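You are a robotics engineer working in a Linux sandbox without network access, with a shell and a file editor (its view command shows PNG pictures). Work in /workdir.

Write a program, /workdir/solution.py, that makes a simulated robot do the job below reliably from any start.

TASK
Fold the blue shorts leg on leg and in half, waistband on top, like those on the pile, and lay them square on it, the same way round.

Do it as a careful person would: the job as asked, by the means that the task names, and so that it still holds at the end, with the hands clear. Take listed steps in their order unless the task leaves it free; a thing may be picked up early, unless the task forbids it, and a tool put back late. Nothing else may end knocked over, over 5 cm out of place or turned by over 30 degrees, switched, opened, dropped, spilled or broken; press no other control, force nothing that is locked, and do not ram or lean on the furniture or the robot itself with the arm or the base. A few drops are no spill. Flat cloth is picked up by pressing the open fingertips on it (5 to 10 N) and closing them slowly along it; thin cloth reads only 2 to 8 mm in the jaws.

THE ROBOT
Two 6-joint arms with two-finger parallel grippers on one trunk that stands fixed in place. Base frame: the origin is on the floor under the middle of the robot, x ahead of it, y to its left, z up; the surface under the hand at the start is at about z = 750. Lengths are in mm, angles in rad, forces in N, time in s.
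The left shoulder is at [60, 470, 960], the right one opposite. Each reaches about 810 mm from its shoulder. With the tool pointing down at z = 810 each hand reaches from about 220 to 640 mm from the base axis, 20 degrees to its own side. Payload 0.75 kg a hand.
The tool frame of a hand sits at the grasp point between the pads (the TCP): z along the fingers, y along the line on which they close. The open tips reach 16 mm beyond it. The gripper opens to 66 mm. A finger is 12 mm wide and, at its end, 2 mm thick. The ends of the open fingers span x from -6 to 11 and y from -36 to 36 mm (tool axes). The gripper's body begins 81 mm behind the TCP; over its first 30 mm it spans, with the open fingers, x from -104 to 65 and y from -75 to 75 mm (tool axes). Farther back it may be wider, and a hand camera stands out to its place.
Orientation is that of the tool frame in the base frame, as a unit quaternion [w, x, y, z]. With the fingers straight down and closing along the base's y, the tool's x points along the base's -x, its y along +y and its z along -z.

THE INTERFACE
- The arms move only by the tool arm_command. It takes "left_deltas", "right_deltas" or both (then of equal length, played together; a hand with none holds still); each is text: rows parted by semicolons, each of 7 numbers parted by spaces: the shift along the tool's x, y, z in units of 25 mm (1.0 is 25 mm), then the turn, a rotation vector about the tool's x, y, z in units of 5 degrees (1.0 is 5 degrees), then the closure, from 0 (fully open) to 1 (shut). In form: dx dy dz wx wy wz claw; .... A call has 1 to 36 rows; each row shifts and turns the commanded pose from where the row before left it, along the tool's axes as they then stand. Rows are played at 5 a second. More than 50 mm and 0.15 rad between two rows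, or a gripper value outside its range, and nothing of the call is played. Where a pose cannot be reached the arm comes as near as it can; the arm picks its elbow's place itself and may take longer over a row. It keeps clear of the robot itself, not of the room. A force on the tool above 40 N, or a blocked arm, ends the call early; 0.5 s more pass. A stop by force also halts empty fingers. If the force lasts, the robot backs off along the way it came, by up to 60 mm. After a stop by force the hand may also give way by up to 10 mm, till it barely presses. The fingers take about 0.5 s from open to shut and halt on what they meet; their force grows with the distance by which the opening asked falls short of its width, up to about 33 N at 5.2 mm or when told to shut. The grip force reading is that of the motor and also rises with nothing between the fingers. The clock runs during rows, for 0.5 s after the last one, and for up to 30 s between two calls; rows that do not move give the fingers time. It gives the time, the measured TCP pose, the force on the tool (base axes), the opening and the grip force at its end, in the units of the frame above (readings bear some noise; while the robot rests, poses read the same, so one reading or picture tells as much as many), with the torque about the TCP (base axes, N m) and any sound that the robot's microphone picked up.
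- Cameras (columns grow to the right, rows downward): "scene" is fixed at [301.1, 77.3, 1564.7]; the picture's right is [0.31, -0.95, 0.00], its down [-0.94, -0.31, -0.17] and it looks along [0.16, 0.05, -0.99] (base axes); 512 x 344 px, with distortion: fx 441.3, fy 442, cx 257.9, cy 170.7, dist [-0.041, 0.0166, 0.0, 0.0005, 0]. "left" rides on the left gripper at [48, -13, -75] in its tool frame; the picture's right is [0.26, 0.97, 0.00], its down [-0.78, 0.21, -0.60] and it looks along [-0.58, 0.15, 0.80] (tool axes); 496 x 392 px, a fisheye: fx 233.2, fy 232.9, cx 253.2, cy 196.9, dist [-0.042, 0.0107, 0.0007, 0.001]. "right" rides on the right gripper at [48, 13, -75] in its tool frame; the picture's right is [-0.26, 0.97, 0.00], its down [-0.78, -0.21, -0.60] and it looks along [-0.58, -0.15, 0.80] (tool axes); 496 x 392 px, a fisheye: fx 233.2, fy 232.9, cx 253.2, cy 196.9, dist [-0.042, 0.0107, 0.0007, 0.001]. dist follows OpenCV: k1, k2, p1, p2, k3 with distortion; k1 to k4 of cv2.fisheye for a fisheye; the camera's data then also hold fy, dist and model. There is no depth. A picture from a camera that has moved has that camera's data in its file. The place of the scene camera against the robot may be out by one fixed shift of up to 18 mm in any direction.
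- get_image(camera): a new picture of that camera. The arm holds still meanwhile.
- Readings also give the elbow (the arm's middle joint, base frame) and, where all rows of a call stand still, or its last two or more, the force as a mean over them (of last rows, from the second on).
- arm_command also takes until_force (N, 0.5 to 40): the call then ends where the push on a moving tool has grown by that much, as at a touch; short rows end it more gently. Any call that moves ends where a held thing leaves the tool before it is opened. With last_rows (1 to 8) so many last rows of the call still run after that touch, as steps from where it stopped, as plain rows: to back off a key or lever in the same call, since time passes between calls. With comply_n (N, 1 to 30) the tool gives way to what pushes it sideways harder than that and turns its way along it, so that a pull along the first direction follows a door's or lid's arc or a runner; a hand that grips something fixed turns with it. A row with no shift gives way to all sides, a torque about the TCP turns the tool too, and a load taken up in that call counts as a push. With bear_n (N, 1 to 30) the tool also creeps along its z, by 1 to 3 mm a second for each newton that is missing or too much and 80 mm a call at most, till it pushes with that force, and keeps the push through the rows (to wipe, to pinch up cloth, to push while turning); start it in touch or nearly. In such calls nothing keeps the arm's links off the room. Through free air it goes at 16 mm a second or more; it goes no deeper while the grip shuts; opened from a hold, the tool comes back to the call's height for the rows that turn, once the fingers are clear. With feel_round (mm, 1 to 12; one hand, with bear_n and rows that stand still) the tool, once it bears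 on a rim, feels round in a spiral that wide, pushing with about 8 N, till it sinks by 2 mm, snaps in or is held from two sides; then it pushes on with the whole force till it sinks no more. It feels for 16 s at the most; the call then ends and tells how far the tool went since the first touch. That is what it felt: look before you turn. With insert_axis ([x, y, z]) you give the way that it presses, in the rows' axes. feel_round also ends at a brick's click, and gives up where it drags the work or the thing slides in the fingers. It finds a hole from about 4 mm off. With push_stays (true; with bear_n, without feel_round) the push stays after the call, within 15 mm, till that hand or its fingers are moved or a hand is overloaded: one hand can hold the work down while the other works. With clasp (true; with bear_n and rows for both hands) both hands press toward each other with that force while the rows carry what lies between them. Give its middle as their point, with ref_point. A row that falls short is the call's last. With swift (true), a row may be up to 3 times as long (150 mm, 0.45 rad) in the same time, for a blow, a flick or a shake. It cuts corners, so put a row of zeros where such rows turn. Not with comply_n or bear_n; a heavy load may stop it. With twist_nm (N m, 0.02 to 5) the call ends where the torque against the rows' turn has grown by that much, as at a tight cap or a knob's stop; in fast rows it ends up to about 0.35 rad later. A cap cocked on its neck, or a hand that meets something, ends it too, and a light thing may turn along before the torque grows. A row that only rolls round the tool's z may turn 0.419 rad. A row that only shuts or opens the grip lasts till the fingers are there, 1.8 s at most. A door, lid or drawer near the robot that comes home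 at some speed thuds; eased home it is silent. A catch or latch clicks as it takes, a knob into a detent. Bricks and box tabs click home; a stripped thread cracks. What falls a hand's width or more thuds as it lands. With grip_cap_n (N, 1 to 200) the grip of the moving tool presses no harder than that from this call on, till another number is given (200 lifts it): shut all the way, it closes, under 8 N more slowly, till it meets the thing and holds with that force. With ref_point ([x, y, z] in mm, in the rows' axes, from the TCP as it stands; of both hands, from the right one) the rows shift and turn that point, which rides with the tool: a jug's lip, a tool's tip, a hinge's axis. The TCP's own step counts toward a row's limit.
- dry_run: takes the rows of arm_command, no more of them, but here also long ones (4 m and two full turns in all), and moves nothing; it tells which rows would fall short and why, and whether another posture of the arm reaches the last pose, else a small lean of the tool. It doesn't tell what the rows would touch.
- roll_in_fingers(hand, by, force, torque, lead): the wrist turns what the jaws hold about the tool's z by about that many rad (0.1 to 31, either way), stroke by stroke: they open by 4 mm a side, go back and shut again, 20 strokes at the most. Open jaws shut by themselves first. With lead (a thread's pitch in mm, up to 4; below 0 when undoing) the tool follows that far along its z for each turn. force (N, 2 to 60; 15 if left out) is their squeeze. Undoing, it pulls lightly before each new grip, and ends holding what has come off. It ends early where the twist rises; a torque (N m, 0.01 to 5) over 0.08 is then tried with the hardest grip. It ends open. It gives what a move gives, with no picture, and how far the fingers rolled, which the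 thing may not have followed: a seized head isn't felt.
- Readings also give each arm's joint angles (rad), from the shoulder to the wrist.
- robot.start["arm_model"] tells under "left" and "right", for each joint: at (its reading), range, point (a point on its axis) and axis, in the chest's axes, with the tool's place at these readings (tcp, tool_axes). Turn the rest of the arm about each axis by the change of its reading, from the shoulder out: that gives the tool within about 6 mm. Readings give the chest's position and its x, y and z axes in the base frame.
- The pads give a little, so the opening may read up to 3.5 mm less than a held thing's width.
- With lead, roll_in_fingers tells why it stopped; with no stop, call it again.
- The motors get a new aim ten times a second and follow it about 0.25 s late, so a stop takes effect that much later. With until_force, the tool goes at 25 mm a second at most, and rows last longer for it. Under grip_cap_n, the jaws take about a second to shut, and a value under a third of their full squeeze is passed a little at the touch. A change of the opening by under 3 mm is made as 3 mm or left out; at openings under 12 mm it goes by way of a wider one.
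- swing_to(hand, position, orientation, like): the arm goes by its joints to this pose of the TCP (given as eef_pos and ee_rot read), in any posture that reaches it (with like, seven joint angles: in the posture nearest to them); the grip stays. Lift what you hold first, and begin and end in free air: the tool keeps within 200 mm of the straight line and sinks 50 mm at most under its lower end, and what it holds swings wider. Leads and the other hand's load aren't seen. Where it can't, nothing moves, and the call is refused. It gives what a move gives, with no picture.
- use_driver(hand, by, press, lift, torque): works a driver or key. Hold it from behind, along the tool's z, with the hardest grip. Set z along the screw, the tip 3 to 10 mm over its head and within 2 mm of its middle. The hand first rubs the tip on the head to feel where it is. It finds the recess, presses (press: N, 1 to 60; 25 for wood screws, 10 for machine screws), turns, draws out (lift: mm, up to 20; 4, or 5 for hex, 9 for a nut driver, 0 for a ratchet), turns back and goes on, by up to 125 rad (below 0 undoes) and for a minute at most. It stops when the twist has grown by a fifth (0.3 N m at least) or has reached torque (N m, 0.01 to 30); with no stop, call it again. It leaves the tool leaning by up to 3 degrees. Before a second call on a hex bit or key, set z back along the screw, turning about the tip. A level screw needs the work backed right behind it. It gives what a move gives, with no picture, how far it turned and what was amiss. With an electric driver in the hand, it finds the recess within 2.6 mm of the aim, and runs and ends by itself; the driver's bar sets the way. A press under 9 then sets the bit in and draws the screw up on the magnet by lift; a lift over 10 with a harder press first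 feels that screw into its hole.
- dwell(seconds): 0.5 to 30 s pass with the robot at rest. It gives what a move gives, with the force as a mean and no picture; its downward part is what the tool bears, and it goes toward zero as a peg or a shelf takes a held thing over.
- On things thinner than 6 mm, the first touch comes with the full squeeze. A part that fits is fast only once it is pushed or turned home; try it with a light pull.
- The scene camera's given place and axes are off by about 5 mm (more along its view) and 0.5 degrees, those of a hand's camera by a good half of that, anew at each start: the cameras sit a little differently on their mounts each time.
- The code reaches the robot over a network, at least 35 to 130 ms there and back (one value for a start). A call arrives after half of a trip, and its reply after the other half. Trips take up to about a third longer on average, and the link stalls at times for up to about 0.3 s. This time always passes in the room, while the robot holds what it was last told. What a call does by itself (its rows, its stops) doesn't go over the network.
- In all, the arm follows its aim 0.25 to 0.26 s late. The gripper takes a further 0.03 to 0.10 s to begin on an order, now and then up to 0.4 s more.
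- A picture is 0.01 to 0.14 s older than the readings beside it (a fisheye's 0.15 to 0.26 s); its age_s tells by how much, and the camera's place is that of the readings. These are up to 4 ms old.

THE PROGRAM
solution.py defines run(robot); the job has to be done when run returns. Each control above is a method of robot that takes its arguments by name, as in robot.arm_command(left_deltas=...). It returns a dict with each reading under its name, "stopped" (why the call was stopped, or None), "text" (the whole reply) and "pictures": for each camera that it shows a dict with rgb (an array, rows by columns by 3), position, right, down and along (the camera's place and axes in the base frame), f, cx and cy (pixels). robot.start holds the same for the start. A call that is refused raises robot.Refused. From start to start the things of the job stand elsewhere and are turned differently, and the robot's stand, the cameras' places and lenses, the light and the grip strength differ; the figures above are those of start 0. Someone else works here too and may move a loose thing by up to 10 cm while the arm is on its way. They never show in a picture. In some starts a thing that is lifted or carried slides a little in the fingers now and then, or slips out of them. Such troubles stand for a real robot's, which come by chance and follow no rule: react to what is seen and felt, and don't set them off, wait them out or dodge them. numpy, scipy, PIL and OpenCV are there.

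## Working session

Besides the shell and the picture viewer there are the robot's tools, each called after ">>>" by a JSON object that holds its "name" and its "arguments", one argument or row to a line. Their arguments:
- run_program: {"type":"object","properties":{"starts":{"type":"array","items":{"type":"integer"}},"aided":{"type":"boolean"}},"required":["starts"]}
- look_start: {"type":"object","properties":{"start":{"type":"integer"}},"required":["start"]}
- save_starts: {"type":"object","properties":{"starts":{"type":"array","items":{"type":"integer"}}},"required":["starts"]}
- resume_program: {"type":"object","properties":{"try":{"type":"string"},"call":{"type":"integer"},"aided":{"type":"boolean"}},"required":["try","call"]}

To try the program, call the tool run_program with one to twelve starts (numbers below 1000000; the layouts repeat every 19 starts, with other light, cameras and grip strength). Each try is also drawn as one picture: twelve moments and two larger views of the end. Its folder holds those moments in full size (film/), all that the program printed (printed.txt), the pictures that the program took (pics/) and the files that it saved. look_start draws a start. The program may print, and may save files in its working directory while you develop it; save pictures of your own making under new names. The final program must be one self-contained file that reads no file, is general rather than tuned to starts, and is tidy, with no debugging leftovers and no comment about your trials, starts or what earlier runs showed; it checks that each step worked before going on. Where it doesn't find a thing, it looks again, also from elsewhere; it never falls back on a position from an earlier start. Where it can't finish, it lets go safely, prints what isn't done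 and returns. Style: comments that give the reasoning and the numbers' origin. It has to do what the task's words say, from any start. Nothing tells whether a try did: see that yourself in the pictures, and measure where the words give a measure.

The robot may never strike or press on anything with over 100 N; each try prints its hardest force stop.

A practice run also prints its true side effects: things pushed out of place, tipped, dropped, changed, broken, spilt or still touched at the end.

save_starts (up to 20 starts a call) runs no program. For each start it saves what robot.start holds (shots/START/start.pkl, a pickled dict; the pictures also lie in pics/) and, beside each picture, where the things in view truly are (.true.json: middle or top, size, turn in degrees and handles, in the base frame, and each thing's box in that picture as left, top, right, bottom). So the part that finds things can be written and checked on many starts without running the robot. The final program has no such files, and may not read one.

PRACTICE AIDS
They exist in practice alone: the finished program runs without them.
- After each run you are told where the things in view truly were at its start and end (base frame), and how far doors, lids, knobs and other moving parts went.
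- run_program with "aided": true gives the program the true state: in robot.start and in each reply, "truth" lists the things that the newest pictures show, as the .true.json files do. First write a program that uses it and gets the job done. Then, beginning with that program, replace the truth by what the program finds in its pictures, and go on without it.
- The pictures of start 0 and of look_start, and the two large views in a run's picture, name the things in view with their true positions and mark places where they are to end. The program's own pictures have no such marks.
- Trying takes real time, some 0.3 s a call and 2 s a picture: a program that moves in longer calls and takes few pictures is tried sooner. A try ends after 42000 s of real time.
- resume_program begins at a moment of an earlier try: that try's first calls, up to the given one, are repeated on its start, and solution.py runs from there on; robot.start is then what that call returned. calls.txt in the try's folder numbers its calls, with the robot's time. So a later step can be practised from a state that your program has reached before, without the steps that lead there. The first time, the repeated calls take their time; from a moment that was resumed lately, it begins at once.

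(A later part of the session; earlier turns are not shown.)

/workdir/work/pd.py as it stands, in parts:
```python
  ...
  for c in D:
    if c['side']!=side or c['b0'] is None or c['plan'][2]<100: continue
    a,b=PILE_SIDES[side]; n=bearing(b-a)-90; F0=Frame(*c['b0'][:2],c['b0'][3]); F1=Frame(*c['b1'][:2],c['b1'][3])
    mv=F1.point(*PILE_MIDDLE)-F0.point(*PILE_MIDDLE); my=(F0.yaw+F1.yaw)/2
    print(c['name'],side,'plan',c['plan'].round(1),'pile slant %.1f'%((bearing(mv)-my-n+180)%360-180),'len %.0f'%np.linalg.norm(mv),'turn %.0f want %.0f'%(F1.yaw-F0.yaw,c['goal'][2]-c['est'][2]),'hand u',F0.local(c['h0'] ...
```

View /workdir/runs/018_start207/film.png

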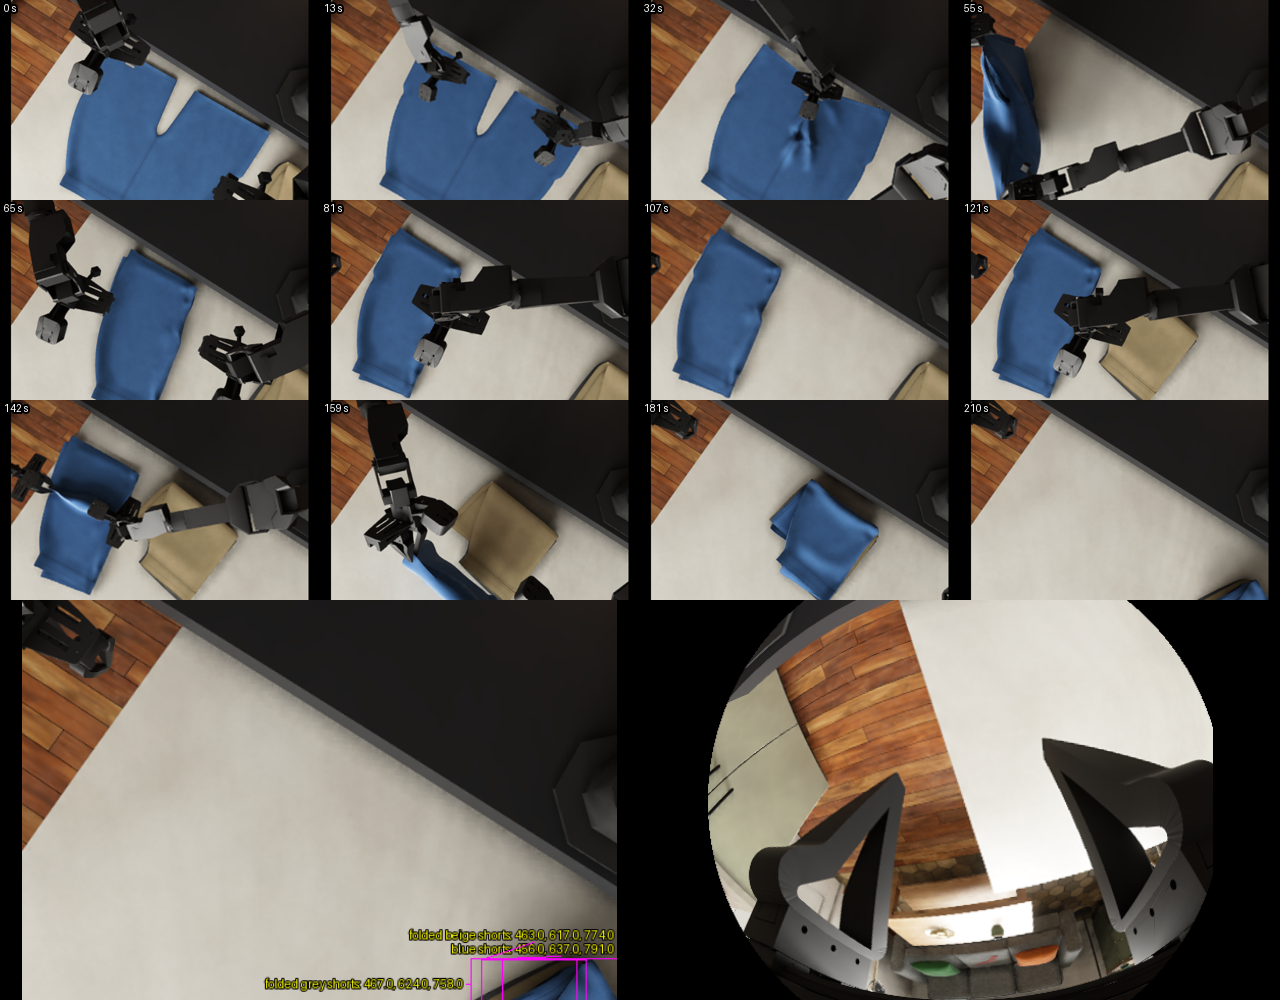

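```bash
cd /workdir/work; sed -i "s/a,b=PILE_SIDES\[side\]; n=bearing(b-a)-90;/n=(LEFT_SIDE if side=='left' else RIGHT_SIDE).inward;/; s/^    if c\['side'\]!=side or c\['b0'\] is None/    if c['side']!=side or c['b0'] is None or c['g0'] is None/" pd.py; python pd.py 014 015 017 018 | sed 's/_start/ /; s/pile slant/ps/' | cut -c1-140 | sort -k3,3 -k6,6n | awk '{$3=substr($3,1,1); print}' | grep ' r '
```

```text
018 201 r plan [ 0.3 9. 261.9] ps 8.2 len 269 turn -14 want -16 hand u -16.0 -38.0 err [16. 3.] grey [-14. 9.] [-7. 12.] 0.0
018 206 r plan [ 0.4 -1. 376.8] ps -0.6 len 376 turn 5 want 9 hand u -24.0 -33.0 err [ 7. -2.] grey [-7. 6.] [-8. -3.] 0.0
014 129 r plan [ 0.5 -10.7 381.1] ps -13.1 len 402 turn 26 want 27 hand u -47.0 -38.0 err [24. 22.] grey [-4. 2.] [-5. 6.] -1.0
015 156 r plan [ 0.5 -3.4 242.6] ps -4.2 len 243 turn -2 want 0 hand u -40.0 -37.0 err [ 7. -0.] grey [-9. 3.] [-8. 3.] 0.0
015 157 r plan [ 0.5 -7.9 462.5] ps -7.0 len 456 turn 8 want 11 hand u -40.0 -30.0 err [ 0. -8.] grey [-6. 2.] [-7. -8.] 1.0
017 175 r plan [ 0.5 -2.4 251.4] ps -3.0 len 255 turn -8 want -5 hand u -42.0 -44.0 err [11. 1.] grey [-10. 12.] [-8. 7.] 1.0
018 205 r plan [ 0.5 -9.9 363.1] ps -12.5 len 369 turn 26 want 27 hand u -41.0 -40.0 err [17. 8.] grey [-5. 11.] [-11. 5.] 1.0
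017 176 r plan [ 0.6 -8.5 460.6] ps -7.7 len 463 turn 2 want 3 hand u -52.0 -48.0 err [5. 4.] grey [-2. 10.] [-2. 8.] 1.0
018 193 r plan [ 0.6 -13. 487.1] ps -15.0 len 488 turn 23 want 26 hand u -50.0 -42.0 err [24. -1.] grey [-2. 6.] [-2. 4.] -1.0
014 120 r plan [3.00e-01 1.00e+00 4.29e+02] ps 0.4 len 424 turn 16 want 19 hand u -13.0 -25.0 err [15. -0.] grey [-8. 11.] [-6. 5.] 0.0
017 173 r plan [3.000e-01 1.900e+00 4.609e+02] ps 2.5 len 466 turn 1 want 5 hand u -30.0 -48.0 err [10. 3.] grey [-10. 10.] [-10. 6.
018 196 r plan [3.000e-01 2.000e-01 4.225e+02] ps 1.2 len 421 turn 15 want 18 hand u -12.0 -22.0 err [-6. 2.] grey [-8. 6.] [-6. 0.]
018 192 r plan [3.000e-01 2.200e+00 4.605e+02] ps 3.3 len 470 turn 3 want 7 hand u -20.0 -38.0 err [6. 8.] grey [-7. 12.] [-7. 6.] -1.0
015 162 r plan [3.000e-01 2.500e+00 4.319e+02] ps 2.8 len 440 turn 0 want 4 hand u -30.0 -47.0 err [14. 7.] grey [-11. 9.] [-11. 6.
018 197 r plan [ 4.000e-01 -6.100e+00 4.152e+02] ps -6.2 len 407 turn 25 want 28 hand u -29.0 -26.0 err [15. -5.] grey [-6. 12.] [-9. 1
014 123 r plan [3.000e-01 5.300e+00 4.468e+02] ps 4.5 len 446 turn 0 want 4 hand u -9.0 -38.0 err [25. -3.] grey [-5. 9.] [-3. 5.] 0.0
018 198 r plan [2.000e-01 5.700e+00 3.906e+02] ps 2.4 len 390 turn 10 want 14 hand u -6.0 -57.0 err [34. -4.] grey [-7. -5.] [ -6. -11.]
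018 199 r plan [2.000e-01 6.000e+00 4.439e+02] ps 6.0 len 447 turn 3 want 7 hand u -6.0 -48.0 err [17. -1.] grey [-8. 6.] [-8. 2.] 0.0
017 179 r plan [2.000e-01 6.100e+00 3.903e+02] ps 8.1 len 394 turn 9 want 14 hand u -6.0 -24.0 err [-4. 3.] grey [-9. 12.] [-8. 6.] 0.
014 122 r plan [2.000e-01 7.100e+00 3.886e+02] ps 4.8 len 390 turn 11 want 13 hand u -1.0 -37.0 err [20. 3.] grey [-7. -2.] [-5. -9.] 1
015 170 r plan [2.000e-01 7.100e+00 4.185e+02] ps 8.1 len 424 turn 6 want 10 hand u -8.0 -39.0 err [11. 2.] grey [-11. 10.] [-10. 4.
017 171 r plan [2.000e-01 7.400e+00 4.756e+02] ps 8.3 len 478 turn -5 want -0 hand u -4.0 -38.0 err [6. 1.] grey [-13. 9.] [-9. 11.] -
014 128 r plan [3.00e-01 8.40e+00 3.06e+02] ps 7.3 len 309 turn -11 want -7 hand u -13.0 -33.0 err [8. 2.] grey [-9. 10.] [-3. 14.] 1.0
017 188 r plan [2.000e-01 8.400e+00 4.607e+02] ps 7.9 len 442 turn -28 want 4 hand u -22.0 -69.0 err [105. -39.] grey [-12. 9.] [-1. 1
015 152 r plan [2.000e-01 8.900e+00 4.742e+02] ps 10.2 len 482 turn -6 want 2 hand u -2.0 -44.0 err [23. 1.] grey [-10. 6.] [-6. 7.]
014 126 r plan [2.000e-01 9.000e+00 3.365e+02] ps 7.9 len 338 turn 2 want 3 hand u -5.0 -27.0 err [20. 2.] grey [-9. 4.] [-10. -1.] -
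014 127 r plan [2.000e-01 9.000e+00 4.559e+02] ps 8.6 len 463 turn -13 want -8 hand u 2.0 -28.0 err [16. 3.] grey [-5. 12.] [ 1. 16.] 0
014 134 r plan [1.000e-01 9.000e+00 2.581e+02] ps 6.5 len 265 turn 4 want 4 hand u -13.0 -27.0 err [30. 6.] grey [-8. 1.] [-8. -6.] 0.
017 172 r plan [2.000e-01 9.000e+00 2.578e+02] ps 8.7 len 259 turn 2 want 3 hand u -7.0 -24.0 err [12. 6.] grey [-8. 6.] [-7. 2.] -1.
017 185 r plan [2.000e-01 9.000e+00 2.942e+02] ps 8.3 len 303 turn -6 want -5 hand u -5.0 -37.0 err [14. 8.] grey [-9. 2.] [-5. -0.] 1
018 202 r plan [2.000e-01 9.000e+00 3.443e+02] ps 10.1 len 343 turn -2 want 2 hand u 5.0 -18.0 err [-8. 2.] grey [-3. 9.] [-2. 10.] 0.
018 203 r plan [2.000e-01 9.000e+00 4.422e+02] ps 10.2 len 446 turn -14 want -10 hand u -1.0 -32.0 err [3. 1.] grey [-10. 8.] [-2. 15.
018 207 r plan [2.000e-01 9.000e+00 4.586e+02] ps 9.7 len 447 turn -19 want 6 hand u -7.0 -66.0 err [ 86. -30.] grey [-8. 1.] [1. 8.] 1
```

```bash
cd /workdir && cp -r work/src work/src_018 2>/dev/null || cp -r src work/src_018; ls; ls work; cat work/mk.sh; wc -l src/* work/src/* 2>/dev/null
```

```text
__pycache__
pics
runs
shots
solution.py
src
start0
work
all0.png
all1.png
all2.png
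b_vision_old.py
cal.py
cal2.py
cal3.py
cal4.py
cal5.py
caldata.pkl
calfit.pkl
chk.py
dbg.py
e1.py
e2.py
e3.py
e4.py
e5.py
e6.py
e7.py
e8.py
edgepts.npy
f1.py
f2.py
f3.py
f4.py
fake.py
fk.sh
geo.py
gp.py
ks.py
kt.py
lib0.py
mk.sh
mo.py
mont.py
none.png
onpile.py
p1.py
pc.py
pd.py
piledata.py
probe_body.py
seq.py
src_013
src_014
src_017
src_018
t1.py
t2.py
t3.py
t4.py
t5.py
t6.py
tmpl.py
tv.py
v.png
v1.py
v2.png
v_pc.png
w.png
#!/bin/sh
cd /workdir; cat src/a_core.py src/b_vision.py src/c_job.py work/dbg.py "$@" > solution.py; python -m py_compile solution.py
  289 src/a_core.py
  219 src/b_vision.py
  554 src/c_job.py
 1062 total
```

```bash
cd /workdir && cat src/a_core.py
```

```text
import cv2
import numpy as np
from scipy.ndimage import distance_transform_edt, map_coordinates
from scipy.optimize import least_squares
from scipy.spatial.transform import Rotation

TABLE = 750.0        # height of the table top
CLOTH = 754.0        # height at which the outline of flat cloth shows
TIP = 16.0           # the fingertips reach this far beyond the TCP
WRIST = 216.0        # fingertips to wrist centre
ARM_SPAN = 585.0     # shoulder to wrist centre: 606 when stretched, less a margin
WRIST_AHEAD = 212.0  # the wrist of an arm that reaches across keeps its forearm off the trunk from x = 205 on
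UP = np.array([0.0, 0.0, 1.0])
HANDS = ('left', 'right')
FELL_SHORT = 'fell short'


class Trouble(Exception):
    """A step did not work."""


# ---------------------------------------------------------------- geometry

def turn(vector):
    """Rotation matrix of a rotation vector in rad."""
    return cv2.Rodrigues(np.asarray(vector, float))[0]


def turn_between(a, b):
    """Rotation vector, in the axes of a, that takes orientation a to b."""
    return Rotation.from_matrix(a.T @ b).as_rotvec()


def heading(degrees):
    a = np.radians(degrees)
    return np.array([np.cos(a), np.sin(a), 0.0])


def bearing(vector):
    return float(np.degrees(np.arctan2(vector[1], vector[0])))


def at_height(point, z):
    return np.array([point[0], point[1], z], float)


def orient(yaw=0.0, lean=0.0, toward=0.0):
    """Fingers down, closing across the heading `yaw`, their tips then leant toward `toward`."""
    return turn(np.radians(lean) * heading(toward - 90)) @ turn(np.radians(yaw) * UP) @ np.diag([-1.0, 1.0, -1.0])


class Frame:
    """A place on the table: u runs along the heading `yaw`, v to the left of it."""

    def __init__(self, x, y, yaw):
        self.origin, self.yaw = np.array([x, y, 0.0]), float(yaw)
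        self.u, self.v = heading(yaw), heading(yaw + 90)

    def point(self, u, v, z=CLOTH):
        return self.origin + u * self.u + v * self.v + z * UP

    def local(self, points):
        return (np.asarray(points)[..., :2] - self.origin[:2]) @ np.array([self.u[:2], self.v[:2]]).T

    def place(self, other):
        """The frame that is `other` in this one's coordinates."""
        return Frame(*self.point(*other.origin[:2])[:2], self.yaw + other.yaw)

    def seen_from(self, other):
        """This frame in the other's coordinates."""
        return Frame(*other.local(self.origin), self.yaw - other.yaw)

    def near(self, other, distance, degrees):
        return np.linalg.norm(self.origin - other.origin) < distance and abs(self.yaw - other.yaw) < degrees

    def values(self):
        return np.array([self.origin[0], self.origin[1], self.yaw])


# -------------------------------------------------------------------- arms

class Arm:
    """Kinematics of one arm, and the difference between its readings and where it truly is.

    That difference is modelled as six joint offsets (degrees) and one shift (mm), which are
    measured at every start. Poses are pairs (point between the fingertips, orientation).
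    """
    JOINTS = [0, 1, 3, 4, 5, 6]   # the third of the seven listed joints is fixed

    def __init__(self, name, start):
        model = start['arm_model'][name]
        chest, axes = np.array(start['chest position']), np.array(start['chest axes'])
        self.name = name
        self.points = chest + np.array(model['point'])[self.JOINTS] @ axes
        self.axes = np.array(model['axis'])[self.JOINTS] @ axes
        self.tool = (np.array(model['tool_axes']) @ axes).T
        self.tip = chest + np.array(model['tcp']) @ axes + TIP * self.tool[:, 2]
        self.zero = np.array(model['at'])[self.JOINTS]
        self.limits = np.array(model['range'])[self.JOINTS].T
        self.shoulder = self.points[1]
        self.offsets = np.zeros(9)
        self.read(start)
        self.command = self.reading
        self.claw = float(np.clip(1 - self.gap / 66, 0, 1))

    def read(self, reply):
        w, x, y, z = reply[self.name + '_ee_rot']
        rotation = Rotation.from_quat([x, y, z, w]).as_matrix()
        self.reading = (np.array(reply[self.name + '_eef_pos']) + TIP * rotation[:, 2], rotation)
        self.joints = np.array(reply[self.name + '_joint angles'])[self.JOINTS]
        self.gap = reply[self.name + '_finger_gap']
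        self.squeeze = reply[self.name + '_finger_force']
        self.force = np.array(reply[self.name + '_ft_force'])
        self.torque = np.array(reply[self.name + '_ft_torque'])

    def chain(self, joints):
        """Fingertip pose and its Jacobian (per rad) at these joint angles."""
        points, axes = np.vstack([self.points, self.tip]), np.vstack([self.axes, self.tool.T])
        for i, angle in enumerate(joints - self.zero):
            rotation = turn(axes[i] / np.linalg.norm(axes[i]) * angle)
            points[i + 1:] = points[i] + (points[i + 1:] - points[i]) @ rotation.T
            axes[i + 1:] = axes[i + 1:] @ rotation.T
        return points[6], axes[6:].T, np.vstack([np.cross(axes[:6], points[6] - points[:6]).T, axes[:6].T])

    def solve(self, pose, joints):
        """Joint angles for a pose, by damped Newton steps from `joints`."""
        weight = np.array([1, 1, 1, 300, 300, 300])
        for _ in range(40):
            tip, rotation, jacobian = self.chain(joints)
            miss = np.r_[pose[0] - tip, rotation @ turn_between(rotation, pose[1])] * weight
            jacobian = jacobian * weight[:, None]
            step = np.linalg.solve(jacobian.T @ jacobian + 400 * np.eye(6), jacobian.T @ miss)
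            joints = np.clip(joints + step / max(1, np.abs(step).max() / 0.3), *self.limits)
            if np.abs(step).max() < 0.003:
                break
        return joints

    def sensitivity(self, joints):
        """How the nine offsets shift (mm) and turn (degrees) the fingertips."""
        jacobian = self.chain(joints)[2]
        jacobian[:3] *= np.pi / 180
        return np.c_[jacobian, np.eye(6)[:, :3]]

    def pose(self):
        """Where the hand truly is."""
        error = self.sensitivity(self.joints) @ self.offsets
        return self.reading[0] + error[:3], turn(np.radians(error[3:])) @ self.reading[1]

    def commanded_height(self):
        """The true height that the command stands for; it lies below what the hand presses on."""
        return self.pose()[0][2] + self.command[0][2] - self.reading[0][2]

    def as_read(self, pose, joints):
        """The reading, and the joint angles, at which the hand truly has this pose."""
        reading = pose
        for _ in range(2):
            joints = self.solve(reading, joints)
            error = self.sensitivity(joints) @ self.offsets
            reading = (pose[0] - error[:3], turn(-np.radians(error[3:])) @ pose[1])
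        return reading, joints

    def reaches(self, tip, rotation, span=ARM_SPAN):
        return np.linalg.norm(tip - WRIST * rotation[:, 2] - self.shoulder - self.offsets[6:]) < span

    def holds(self):
        """Shut on nothing, the jaws read 0; on cloth, 2 to 8 mm."""
        return 1.0 < self.gap < 12

    def outstretched(self, tip, yaw, span=ARM_SPAN - 10):
        """Pose at `tip` that leans away from the shoulder no more than reach demands."""
        tip = np.asarray(tip, float)
        for lean in range(77):
            rotation = orient(yaw, lean, bearing(tip - self.shoulder))
            if self.reaches(tip, rotation, span):
                break
        return tip, rotation

    def level(self, tip, yaw, most=60):
        """Pose at `tip` with both fingertips at one height, turned from `yaw` by as few degrees as will do, or None."""
        for aside in sorted(range(-most, most + 1, 5), key=abs):
            toward = yaw + aside if heading(yaw + aside) @ (tip - self.shoulder) > 0 else yaw + aside + 180
            leans = [orient(yaw + aside, lean, toward) for lean in range(0, 32, 2)]
            rotation = next((rotation for rotation in leans if self.reaches(tip, rotation)), None)
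            if rotation is not None:
                told = self.as_read((tip, rotation), self.joints)[0]
                if (told[0] - WRIST * told[1][:, 2])[0] > WRIST_AHEAD:
                    return tip, rotation
        return None


class Hands:
    """Moves the two arms through true poses."""

    def __init__(self, robot):
        self.robot = robot
        self.arms = {name: Arm(name, robot.start) for name in HANDS}
        self.time = robot.start['t']

    def __getitem__(self, name):
        return self.arms[name]

    def play(self, paths, **options):
        """Plays rows (tip, orientation, closure) given as readings; tells why it stopped, if so."""
        for first in range(0, len(next(iter(paths.values()))), 36):
            texts = {}
            for name, path in paths.items():
                arm, rows = self[name], []
                for tip, rotation, arm.claw in path[first:first + 36]:
                    old_tip, old = arm.command
                    shift = old.T @ (tip - old_tip - TIP * (rotation - old)[:, 2]) / 25
                    rows.append(' '.join('%.4f' % v for v in (*shift, *np.degrees(turn_between(old, rotation)) / 5, arm.claw)))
                    arm.command = (tip, rotation)
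                texts[name + '_deltas'] = '; '.join(rows)
            reply = self.robot.arm_command(**texts, **options)
            self.time = reply['t']
            for arm in self.arms.values():
                arm.read(reply)
            # A call also ends early where a row is out of reach; friction alone leaves under 40 mm.
            behind = 'bear_n' not in options and any(np.linalg.norm(self[name].command[0] - self[name].reading[0]) > 55 for name in paths)
            if reply['stopped'] or behind:
                self.resync(*paths)
                return reply['stopped'] or FELL_SHORT
        return None

    def follow(self, ways, step=44.0, hold=0, **options):
        """Straight moves through waypoints given as readings; the hands pass theirs together."""
        last = {name: (*self[name].command, self[name].claw) for name in ways}
        paths = {name: [] for name in ways}
        for goals in zip(*ways.values()):
            spins = [turn_between(last[name][1], goal[1]) for name, goal in zip(ways, goals)]
            # Rows may be 50 mm and 0.15 rad long, swift ones three times that.
            most = 0.42 if options.get('swift') else 0.14
            rows = max(max(np.linalg.norm(goal[0] - last[name][0]) / step, np.linalg.norm(spin) / most)
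                       for name, goal, spin in zip(ways, goals, spins))
            rows = max(1, int(np.ceil(rows)))
            for name, goal, spin in zip(ways, goals, spins):
                tip, rotation, claw = last[name]
                last[name] = (goal[0], goal[1], goal[2] if len(goal) > 2 else claw)
                paths[name] += [(tip + (goal[0] - tip) * s, rotation @ turn(spin * s), claw + (last[name][2] - claw) * s)
                                for s in np.arange(1, rows + 1) / rows]
        return self.play({name: path + path[-1:] * hold for name, path in paths.items()}, **options)

    def move(self, ways, lead=False, **options):
        """Like follow, through true poses (tip, orientation[, closure]).

        With `lead`, the command stays as far ahead as the hand now trails it: exact while a move goes on one way.
        """
        readings = {}
        for name, way in ways.items():
            arm = self[name]
            joints, ahead, readings[name] = arm.joints, lead * (arm.command[0] - arm.reading[0]), []
            for goal in way:
                (tip, rotation), joints = arm.as_read(goal[:2], joints)
                readings[name].append((tip + ahead, rotation, *goal[2:]))
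        return self.follow(readings, **options)

    def shift(self, shifts, claw=None, **options):
        """Moves hands by these vectors from where they are told to be."""
        return self.follow({name: [(self[name].command[0] + by, self[name].command[1], self[name].claw if claw is None else claw)]
                            for name, by in shifts.items()}, **options)

    def settle(self, poses, tolerance=2.0, tries=3):
        """Friction leaves the hand up to 10 mm off its command: aim past by what is missing."""
        for _ in range(tries):
            ways = {}
            for name, (tip, rotation) in poses.items():
                arm = self[name]
                now = arm.pose()
                miss, spin = tip - now[0], turn_between(now[1], rotation)
                if np.linalg.norm(miss * [1, 1, 0.5]) > tolerance or np.linalg.norm(spin) > 0.02:
                    ways[name] = [(arm.command[0] + miss * min(1, 25 / np.linalg.norm(miss)), arm.command[1] @ turn(spin))]
            if not ways:
                return
            self.follow(ways)

    def resync(self, *names):
        """After contact the command is not known exactly; in free air it is near the reading."""
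        for name in names:
            self[name].command = self[name].reading

    def bear(self, name, closures, force, **options):
        """Presses straight down with that force, for one still row per closure."""
        arm = self[name]
        before = arm.reading[0]
        self.play({name: [(*arm.command, closure) for closure in closures]},
                  bear_n=force, insert_axis=[float(v) for v in arm.command[1].T @ -UP], **options)
        # The soft arm presses with its command about 1.2 mm per newton below the hand.
        arm.command = (at_height(arm.command[0], arm.reading[0][2] - 1.2 * force), arm.command[1])
        return before[2] - arm.reading[0][2]
```

```bash
cd /workdir && cat src/b_vision.py
```

```text
# ------------------------------------------------------------------ vision

BLUE, BEIGE = 'blue', 'beige'


def sample(image, pixels):
    return map_coordinates(np.asarray(image, np.float32), [pixels[..., 1], pixels[..., 0]], order=1, mode='constant')


class View:
    """A picture, with its camera placed as the present calibration has it."""

    def __init__(self, picture, mount):
        self.picture, self.mount = picture, mount
        self.rgb = np.asarray(picture['rgb'], np.float32)
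        self.given = (np.array(picture['position'], float), np.array([picture[k] for k in ('right', 'down', 'along')], float))
        self.focal, self.centre = np.array([picture['f'], picture['fy']]), np.array([picture['cx'], picture['cy']])
        if isinstance(mount, Arm):
            self.pivot, self.sensitivity = mount.reading[0], mount.sensitivity(mount.joints)
        else:
            self.pivot, self.sensitivity = self.given[0], np.eye(6)
        red, blue = self.rgb[..., 0], self.rgb[..., 2]
        # Against the white table, blue cloth has a tint of about 0.4, the beige pile -0.13, the floor -0.4.
        tint = (blue - red) / (blue + red + 20)
        table = (np.abs(tint) < 0.08) & (self.rgb.min(2) > 100)
        cast = float(np.median(blue[table] / red[table])) if table.any() else 1.0
        # The excess of blue is zero on the table, lit or shaded, and linear across a blurred edge.
        self.excess = cv2.GaussianBlur(blue - cast * red, (0, 0), 0.7)
        self.tint = self.excess / (cv2.GaussianBlur(blue + red, (0, 0), 0.7) + 20)
        light = self.rgb.max(2) > 90
        self.blue = (self.tint > 0.22) & (blue > 40)
        self.beige = (self.tint < -0.065) & (self.tint > -0.26) & light
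        self.table = (np.abs(self.tint) < 0.05) & light
        # The black robot is neither blue nor surely something else.
        self.other = (self.tint < 0.15) & light
        self.borders = {BLUE: self.border(self.excess, self.blue, self.other),
                        BEIGE: self.border(-self.excess, self.beige, self.table)}

    def camera(self, offsets=None):
        error = self.sensitivity @ (self.mount.offsets if offsets is None else offsets)
        rotation = turn(np.radians(error[3:]))
        return self.pivot + error[:3] + rotation @ (self.given[0] - self.pivot), self.given[1] @ rotation.T

    def distort(self, rays):
        k, (x, y, z) = self.picture['dist'], np.moveaxis(rays, -1, 0)
        if self.picture['model'] == 'fisheye':
            r = np.maximum(np.hypot(x, y), 1e-9)
            angle = np.arctan2(r, z)
            t = angle * angle
            scale = angle * (1 + t * (k[0] + t * (k[1] + t * (k[2] + t * k[3])))) / r
            return np.stack([x * scale, y * scale], -1)
        x, y = x / np.maximum(z, 1e-6), y / np.maximum(z, 1e-6)
        t = np.minimum(x * x + y * y, 1.5)
        scale = 1 + t * (k[0] + t * (k[1] + t * k[4]))
        return np.stack([x * scale + 2 * k[2] * x * y + k[3] * (t + 2 * x * x),
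                         y * scale + 2 * k[3] * x * y + k[2] * (t + 2 * y * y)], -1)

    def rays(self, pixels):
        """Directions, in the camera's axes, in which these pixels look."""
        wanted = (pixels - self.centre) / self.focal
        guess = wanted
        for _ in range(8):
            r = np.maximum(np.linalg.norm(guess, axis=-1, keepdims=True), 1e-9)
            angle = r if self.picture['model'] == 'fisheye' else np.arctan(r)
            rays = np.concatenate([guess / r * np.sin(angle), np.cos(angle)], -1)
            guess = guess + wanted - self.distort(rays)
        return rays

    def pixels(self, points):
        position, axes = self.camera()
        return self.distort((points - position) @ axes.T) * self.focal + self.centre

    def ground(self, rays, z, offsets=None):
        """Where rays meet the level plane at z."""
        position, axes = self.camera(offsets)
        rays = rays @ axes
        return position + rays * ((z - position[2]) / np.minimum(rays[..., 2:], -0.05))

    def border(self, strength, inside, outside):
        """Rays to where `inside` meets `outside`, and to their neighbours one pixel outward."""
        if inside.sum() < 200:
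            return np.zeros((2, 0, 3))
        level = 0.45 * np.median(strength[inside])
        contours = cv2.findContours((strength > level).astype(np.uint8), cv2.RETR_LIST, cv2.CHAIN_APPROX_NONE)[0]
        pixels = np.vstack([c[::3, 0] for c in contours if len(c) > 40] + [np.zeros((0, 2), int)])
        slope = np.stack([sample(g, pixels) for g in np.gradient(strength)[::-1]], -1)
        steep = np.linalg.norm(slope, axis=1, keepdims=True) + 1e-6
        out = -slope / steep
        pixels = pixels + out * np.clip((sample(strength, pixels)[:, None] - level) / steep, 0, 1.5)
        own = (steep[:, 0] > level / 5) & (sample(inside, pixels - 4 * out) > 0.5) & (sample(outside, pixels + 5 * out) > 0.5)
        return self.rays(np.array([pixels[own], pixels[own] + out[own]]))

    def edge(self, colour, z, offsets=None):
        """The edge of cloth of that colour on the plane at z, with each point's uncertainty in mm."""
        points, beside = self.ground(self.borders[colour], z, offsets)
        return points, np.hypot(1.5, np.linalg.norm(points - beside, axis=1))

    def shows(self, mask, points):
        """Which of these points lie in the mask and are not seen too flatly."""
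        rays = self.camera()[0] - points
        return (sample(mask, self.pixels(points)) > 0.5) & (rays[..., 2] > 0.35 * np.linalg.norm(rays, axis=-1))

    def shows_moved(self, earlier):
        """Whether, since an earlier picture of this fixed camera, blue cloth has both bared and covered some table."""
        def bared(before, after):
            # Only brightly lit table counts: the grippers have grey parts.
            light = after.rgb.min(2)
            lit = after.table & (light > 0.8 * np.median(light[after.table]))
            return cv2.erode((before.blue & lit).astype(np.uint8), np.ones((4, 4))).sum()

        return min(bared(earlier, self), bared(self, earlier)) > 100


class SceneMount:
    """The fixed camera's error: a shift (mm) and a turn (degrees)."""
    offsets = np.zeros(6)


class Outline:
    """A polygon in (u, v) with its signed distance map."""

    def __init__(self, corners):
        self.corners = np.array(corners, float)
        self.low = self.corners.min(0) - 150
        mask = np.zeros(np.ceil(self.corners.max(0) + 150 - self.low).astype(int), np.uint8)
        cv2.fillPoly(mask, [np.round((self.corners - self.low)[:, ::-1] * 8).astype(np.int32)], 1, shift=3)
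        self.map = np.where(mask, 1 - distance_transform_edt(mask), distance_transform_edt(1 - mask))

    def distance(self, uv):
        return map_coordinates(self.map, np.moveaxis(uv - self.low, -1, 0), order=1, mode='nearest')


# One half of the flat shorts, measured in pictures: u from the hems to the waist, v from the
# centre seam. The points run from the crotch round the hem and the hip to the waist.
HALF = [(193, 0), (191, 6), (186, 11), (178, 15), (160, 19), (100, 25), (0, 35), (0, 319), (20, 319), (100, 312),
        (160, 306), (177, 303), (193, 291), (200, 289), (240, 285), (280, 277), (320, 264), (360, 248), (400, 228),
        (430, 213), (445, 203), (486, 201), (483, 120), (483, 0)]
FLAT = Outline(HALF + [(u, -v) for u, v in HALF[-2:0:-1]])
# Folded leg on leg they are 10 mm narrower, since the fold is round, and the legs stay turned in by 6 degrees.
HALVED = Outline([(483, -2), (400, -8), (300, -11), (230, -13), (190, -22), (100, -27), (28, -31), (1, -290), (20, -297),
                  (100, -299), (175, -298), (195, -287), (240, -284), (280, -279), (320, -268), (360, -252), (400, -230),
                  (440, -200), (491, -194), (483, -140)])
# A pair on the pile, from its middle: u from the fold to the waistband, v toward the straight side.
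PILE = Outline([(-136, 157), (136, 157), (133, -33), (100, -37), (64, -57), (63, -149), (0, -148), (-100, -138),
                (-128, -127), (-138, -110)])


def search(views, colours, outline, z, around, spread):
    """Coarse pose of an outline: the one, within `spread`, that agrees best with the area of these colours."""
    grid = np.stack(np.meshgrid(np.arange(100, 950, 12.0), np.arange(-650, 950, 12.0), [z]), -1).reshape(-1, 3)
    votes = np.zeros(len(grid))
    for view in views:
        cloth = np.any([getattr(view, colour) for colour in colours], axis=0)
        votes += view.shows(cloth, grid) * 1.0 - view.shows(view.other & ~cloth, grid)
    grid, votes = grid[votes != 0], np.sign(votes[votes != 0])
    best, spread = around.values(), np.array(spread, float)
    for _ in range(4):
        tries = best + np.stack(np.meshgrid(*[np.linspace(-1, 1, 7)] * 3), -1).reshape(-1, 3) * spread
        best = max(tries, key=lambda pose: votes @ (outline.distance(Frame(*pose).local(grid)) < 0))
        spread = spread / 2.5
    return Frame(*best)


def calibrate(views, shorts):
    """Fits the flat shorts' pose and the errors of the arms and the scene camera to the outline seen.

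    Returns the pose and each view's median misfit, in units of its uncertainty.
    """
    mounts = list(dict.fromkeys(view.mount for view in views))
    # Spread of the errors: degrees per joint and mm for an arm; mm and degrees for the scene camera.
    spreads = [[1, 1.5, 1.5, 2.5, 1.5, 3.5, 7, 7, 7] if isinstance(m, Arm) else [10, 10, 10, 0.5, 0.5, 0.5] for m in mounts]
    cuts = np.cumsum([3] + [len(s) for s in spreads])[:-1]

    def misfits(x):
        pose, *parts = np.split(x, cuts)
        frame, found = Frame(*pose), []
        for view in views:
            points, blur = view.edge(BLUE, CLOTH, parts[mounts.index(view.mount)])
            found.append(FLAT.distance(frame.local(points)) / blur)
        return found

    def residuals(x, scale):
        parts = np.split(x, cuts)[1:]
        # Neighbouring edge points err alike, so about ten of them count as one measurement.
        misfit = np.concatenate(misfits(x))
        misfit = np.sign(misfit) * scale * np.sqrt(np.log1p((misfit / scale) ** 2) / 10)
        # The fingertips themselves are only some millimetres off, however the joints share the error.
        tips = [view.sensitivity[:3] @ parts[mounts.index(view.mount)] / 15 for view in views if isinstance(view.mount, Arm)]
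        return np.concatenate([misfit, x[3:] / np.concatenate(spreads), *tips])

    x = np.concatenate([shorts.values()] + [m.offsets for m in mounts])
    for scale in (8.0, 3.0, 1.0):
        x = least_squares(residuals, x, args=(scale,), max_nfev=15).x
    for mount, part in zip(mounts, np.split(x, cuts)[1:]):
        mount.offsets = part
    return Frame(*x[:3]), [np.median(np.abs(m)) if len(m) else 0.0 for m in misfits(x)]


def fit(views, colours, outline, z, frame, keep=lambda u, v: True):
    """Refines an outline's pose on those edge points whose (u, v) pass `keep`.

    Returns the pose and the (u, v) of the points that agree with it.
    """
    points, blur = (np.concatenate(part) for part in zip(*(view.edge(colour, z) for view in views for colour in colours)))
    for scale in (8.0, 3.0, 1.0):
        uv = frame.local(points)
        used = keep(*uv.T) & (np.abs(outline.distance(uv)) < 60)
        if used.sum() < 15:
            return frame, uv[:0]
        frame = Frame(*least_squares(lambda pose: outline.distance(Frame(*pose).local(points[used])) / blur[used],
                                     frame.values(), loss='cauchy', f_scale=scale).x)
    uv = frame.local(points[used])
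    return frame, uv[np.abs(outline.distance(uv)) < 2 * blur[used]]


def locate(views, colours, outline, z, around, spread):
    return fit(views, colours, outline, z, search(views, colours, outline, z, around, spread))
```

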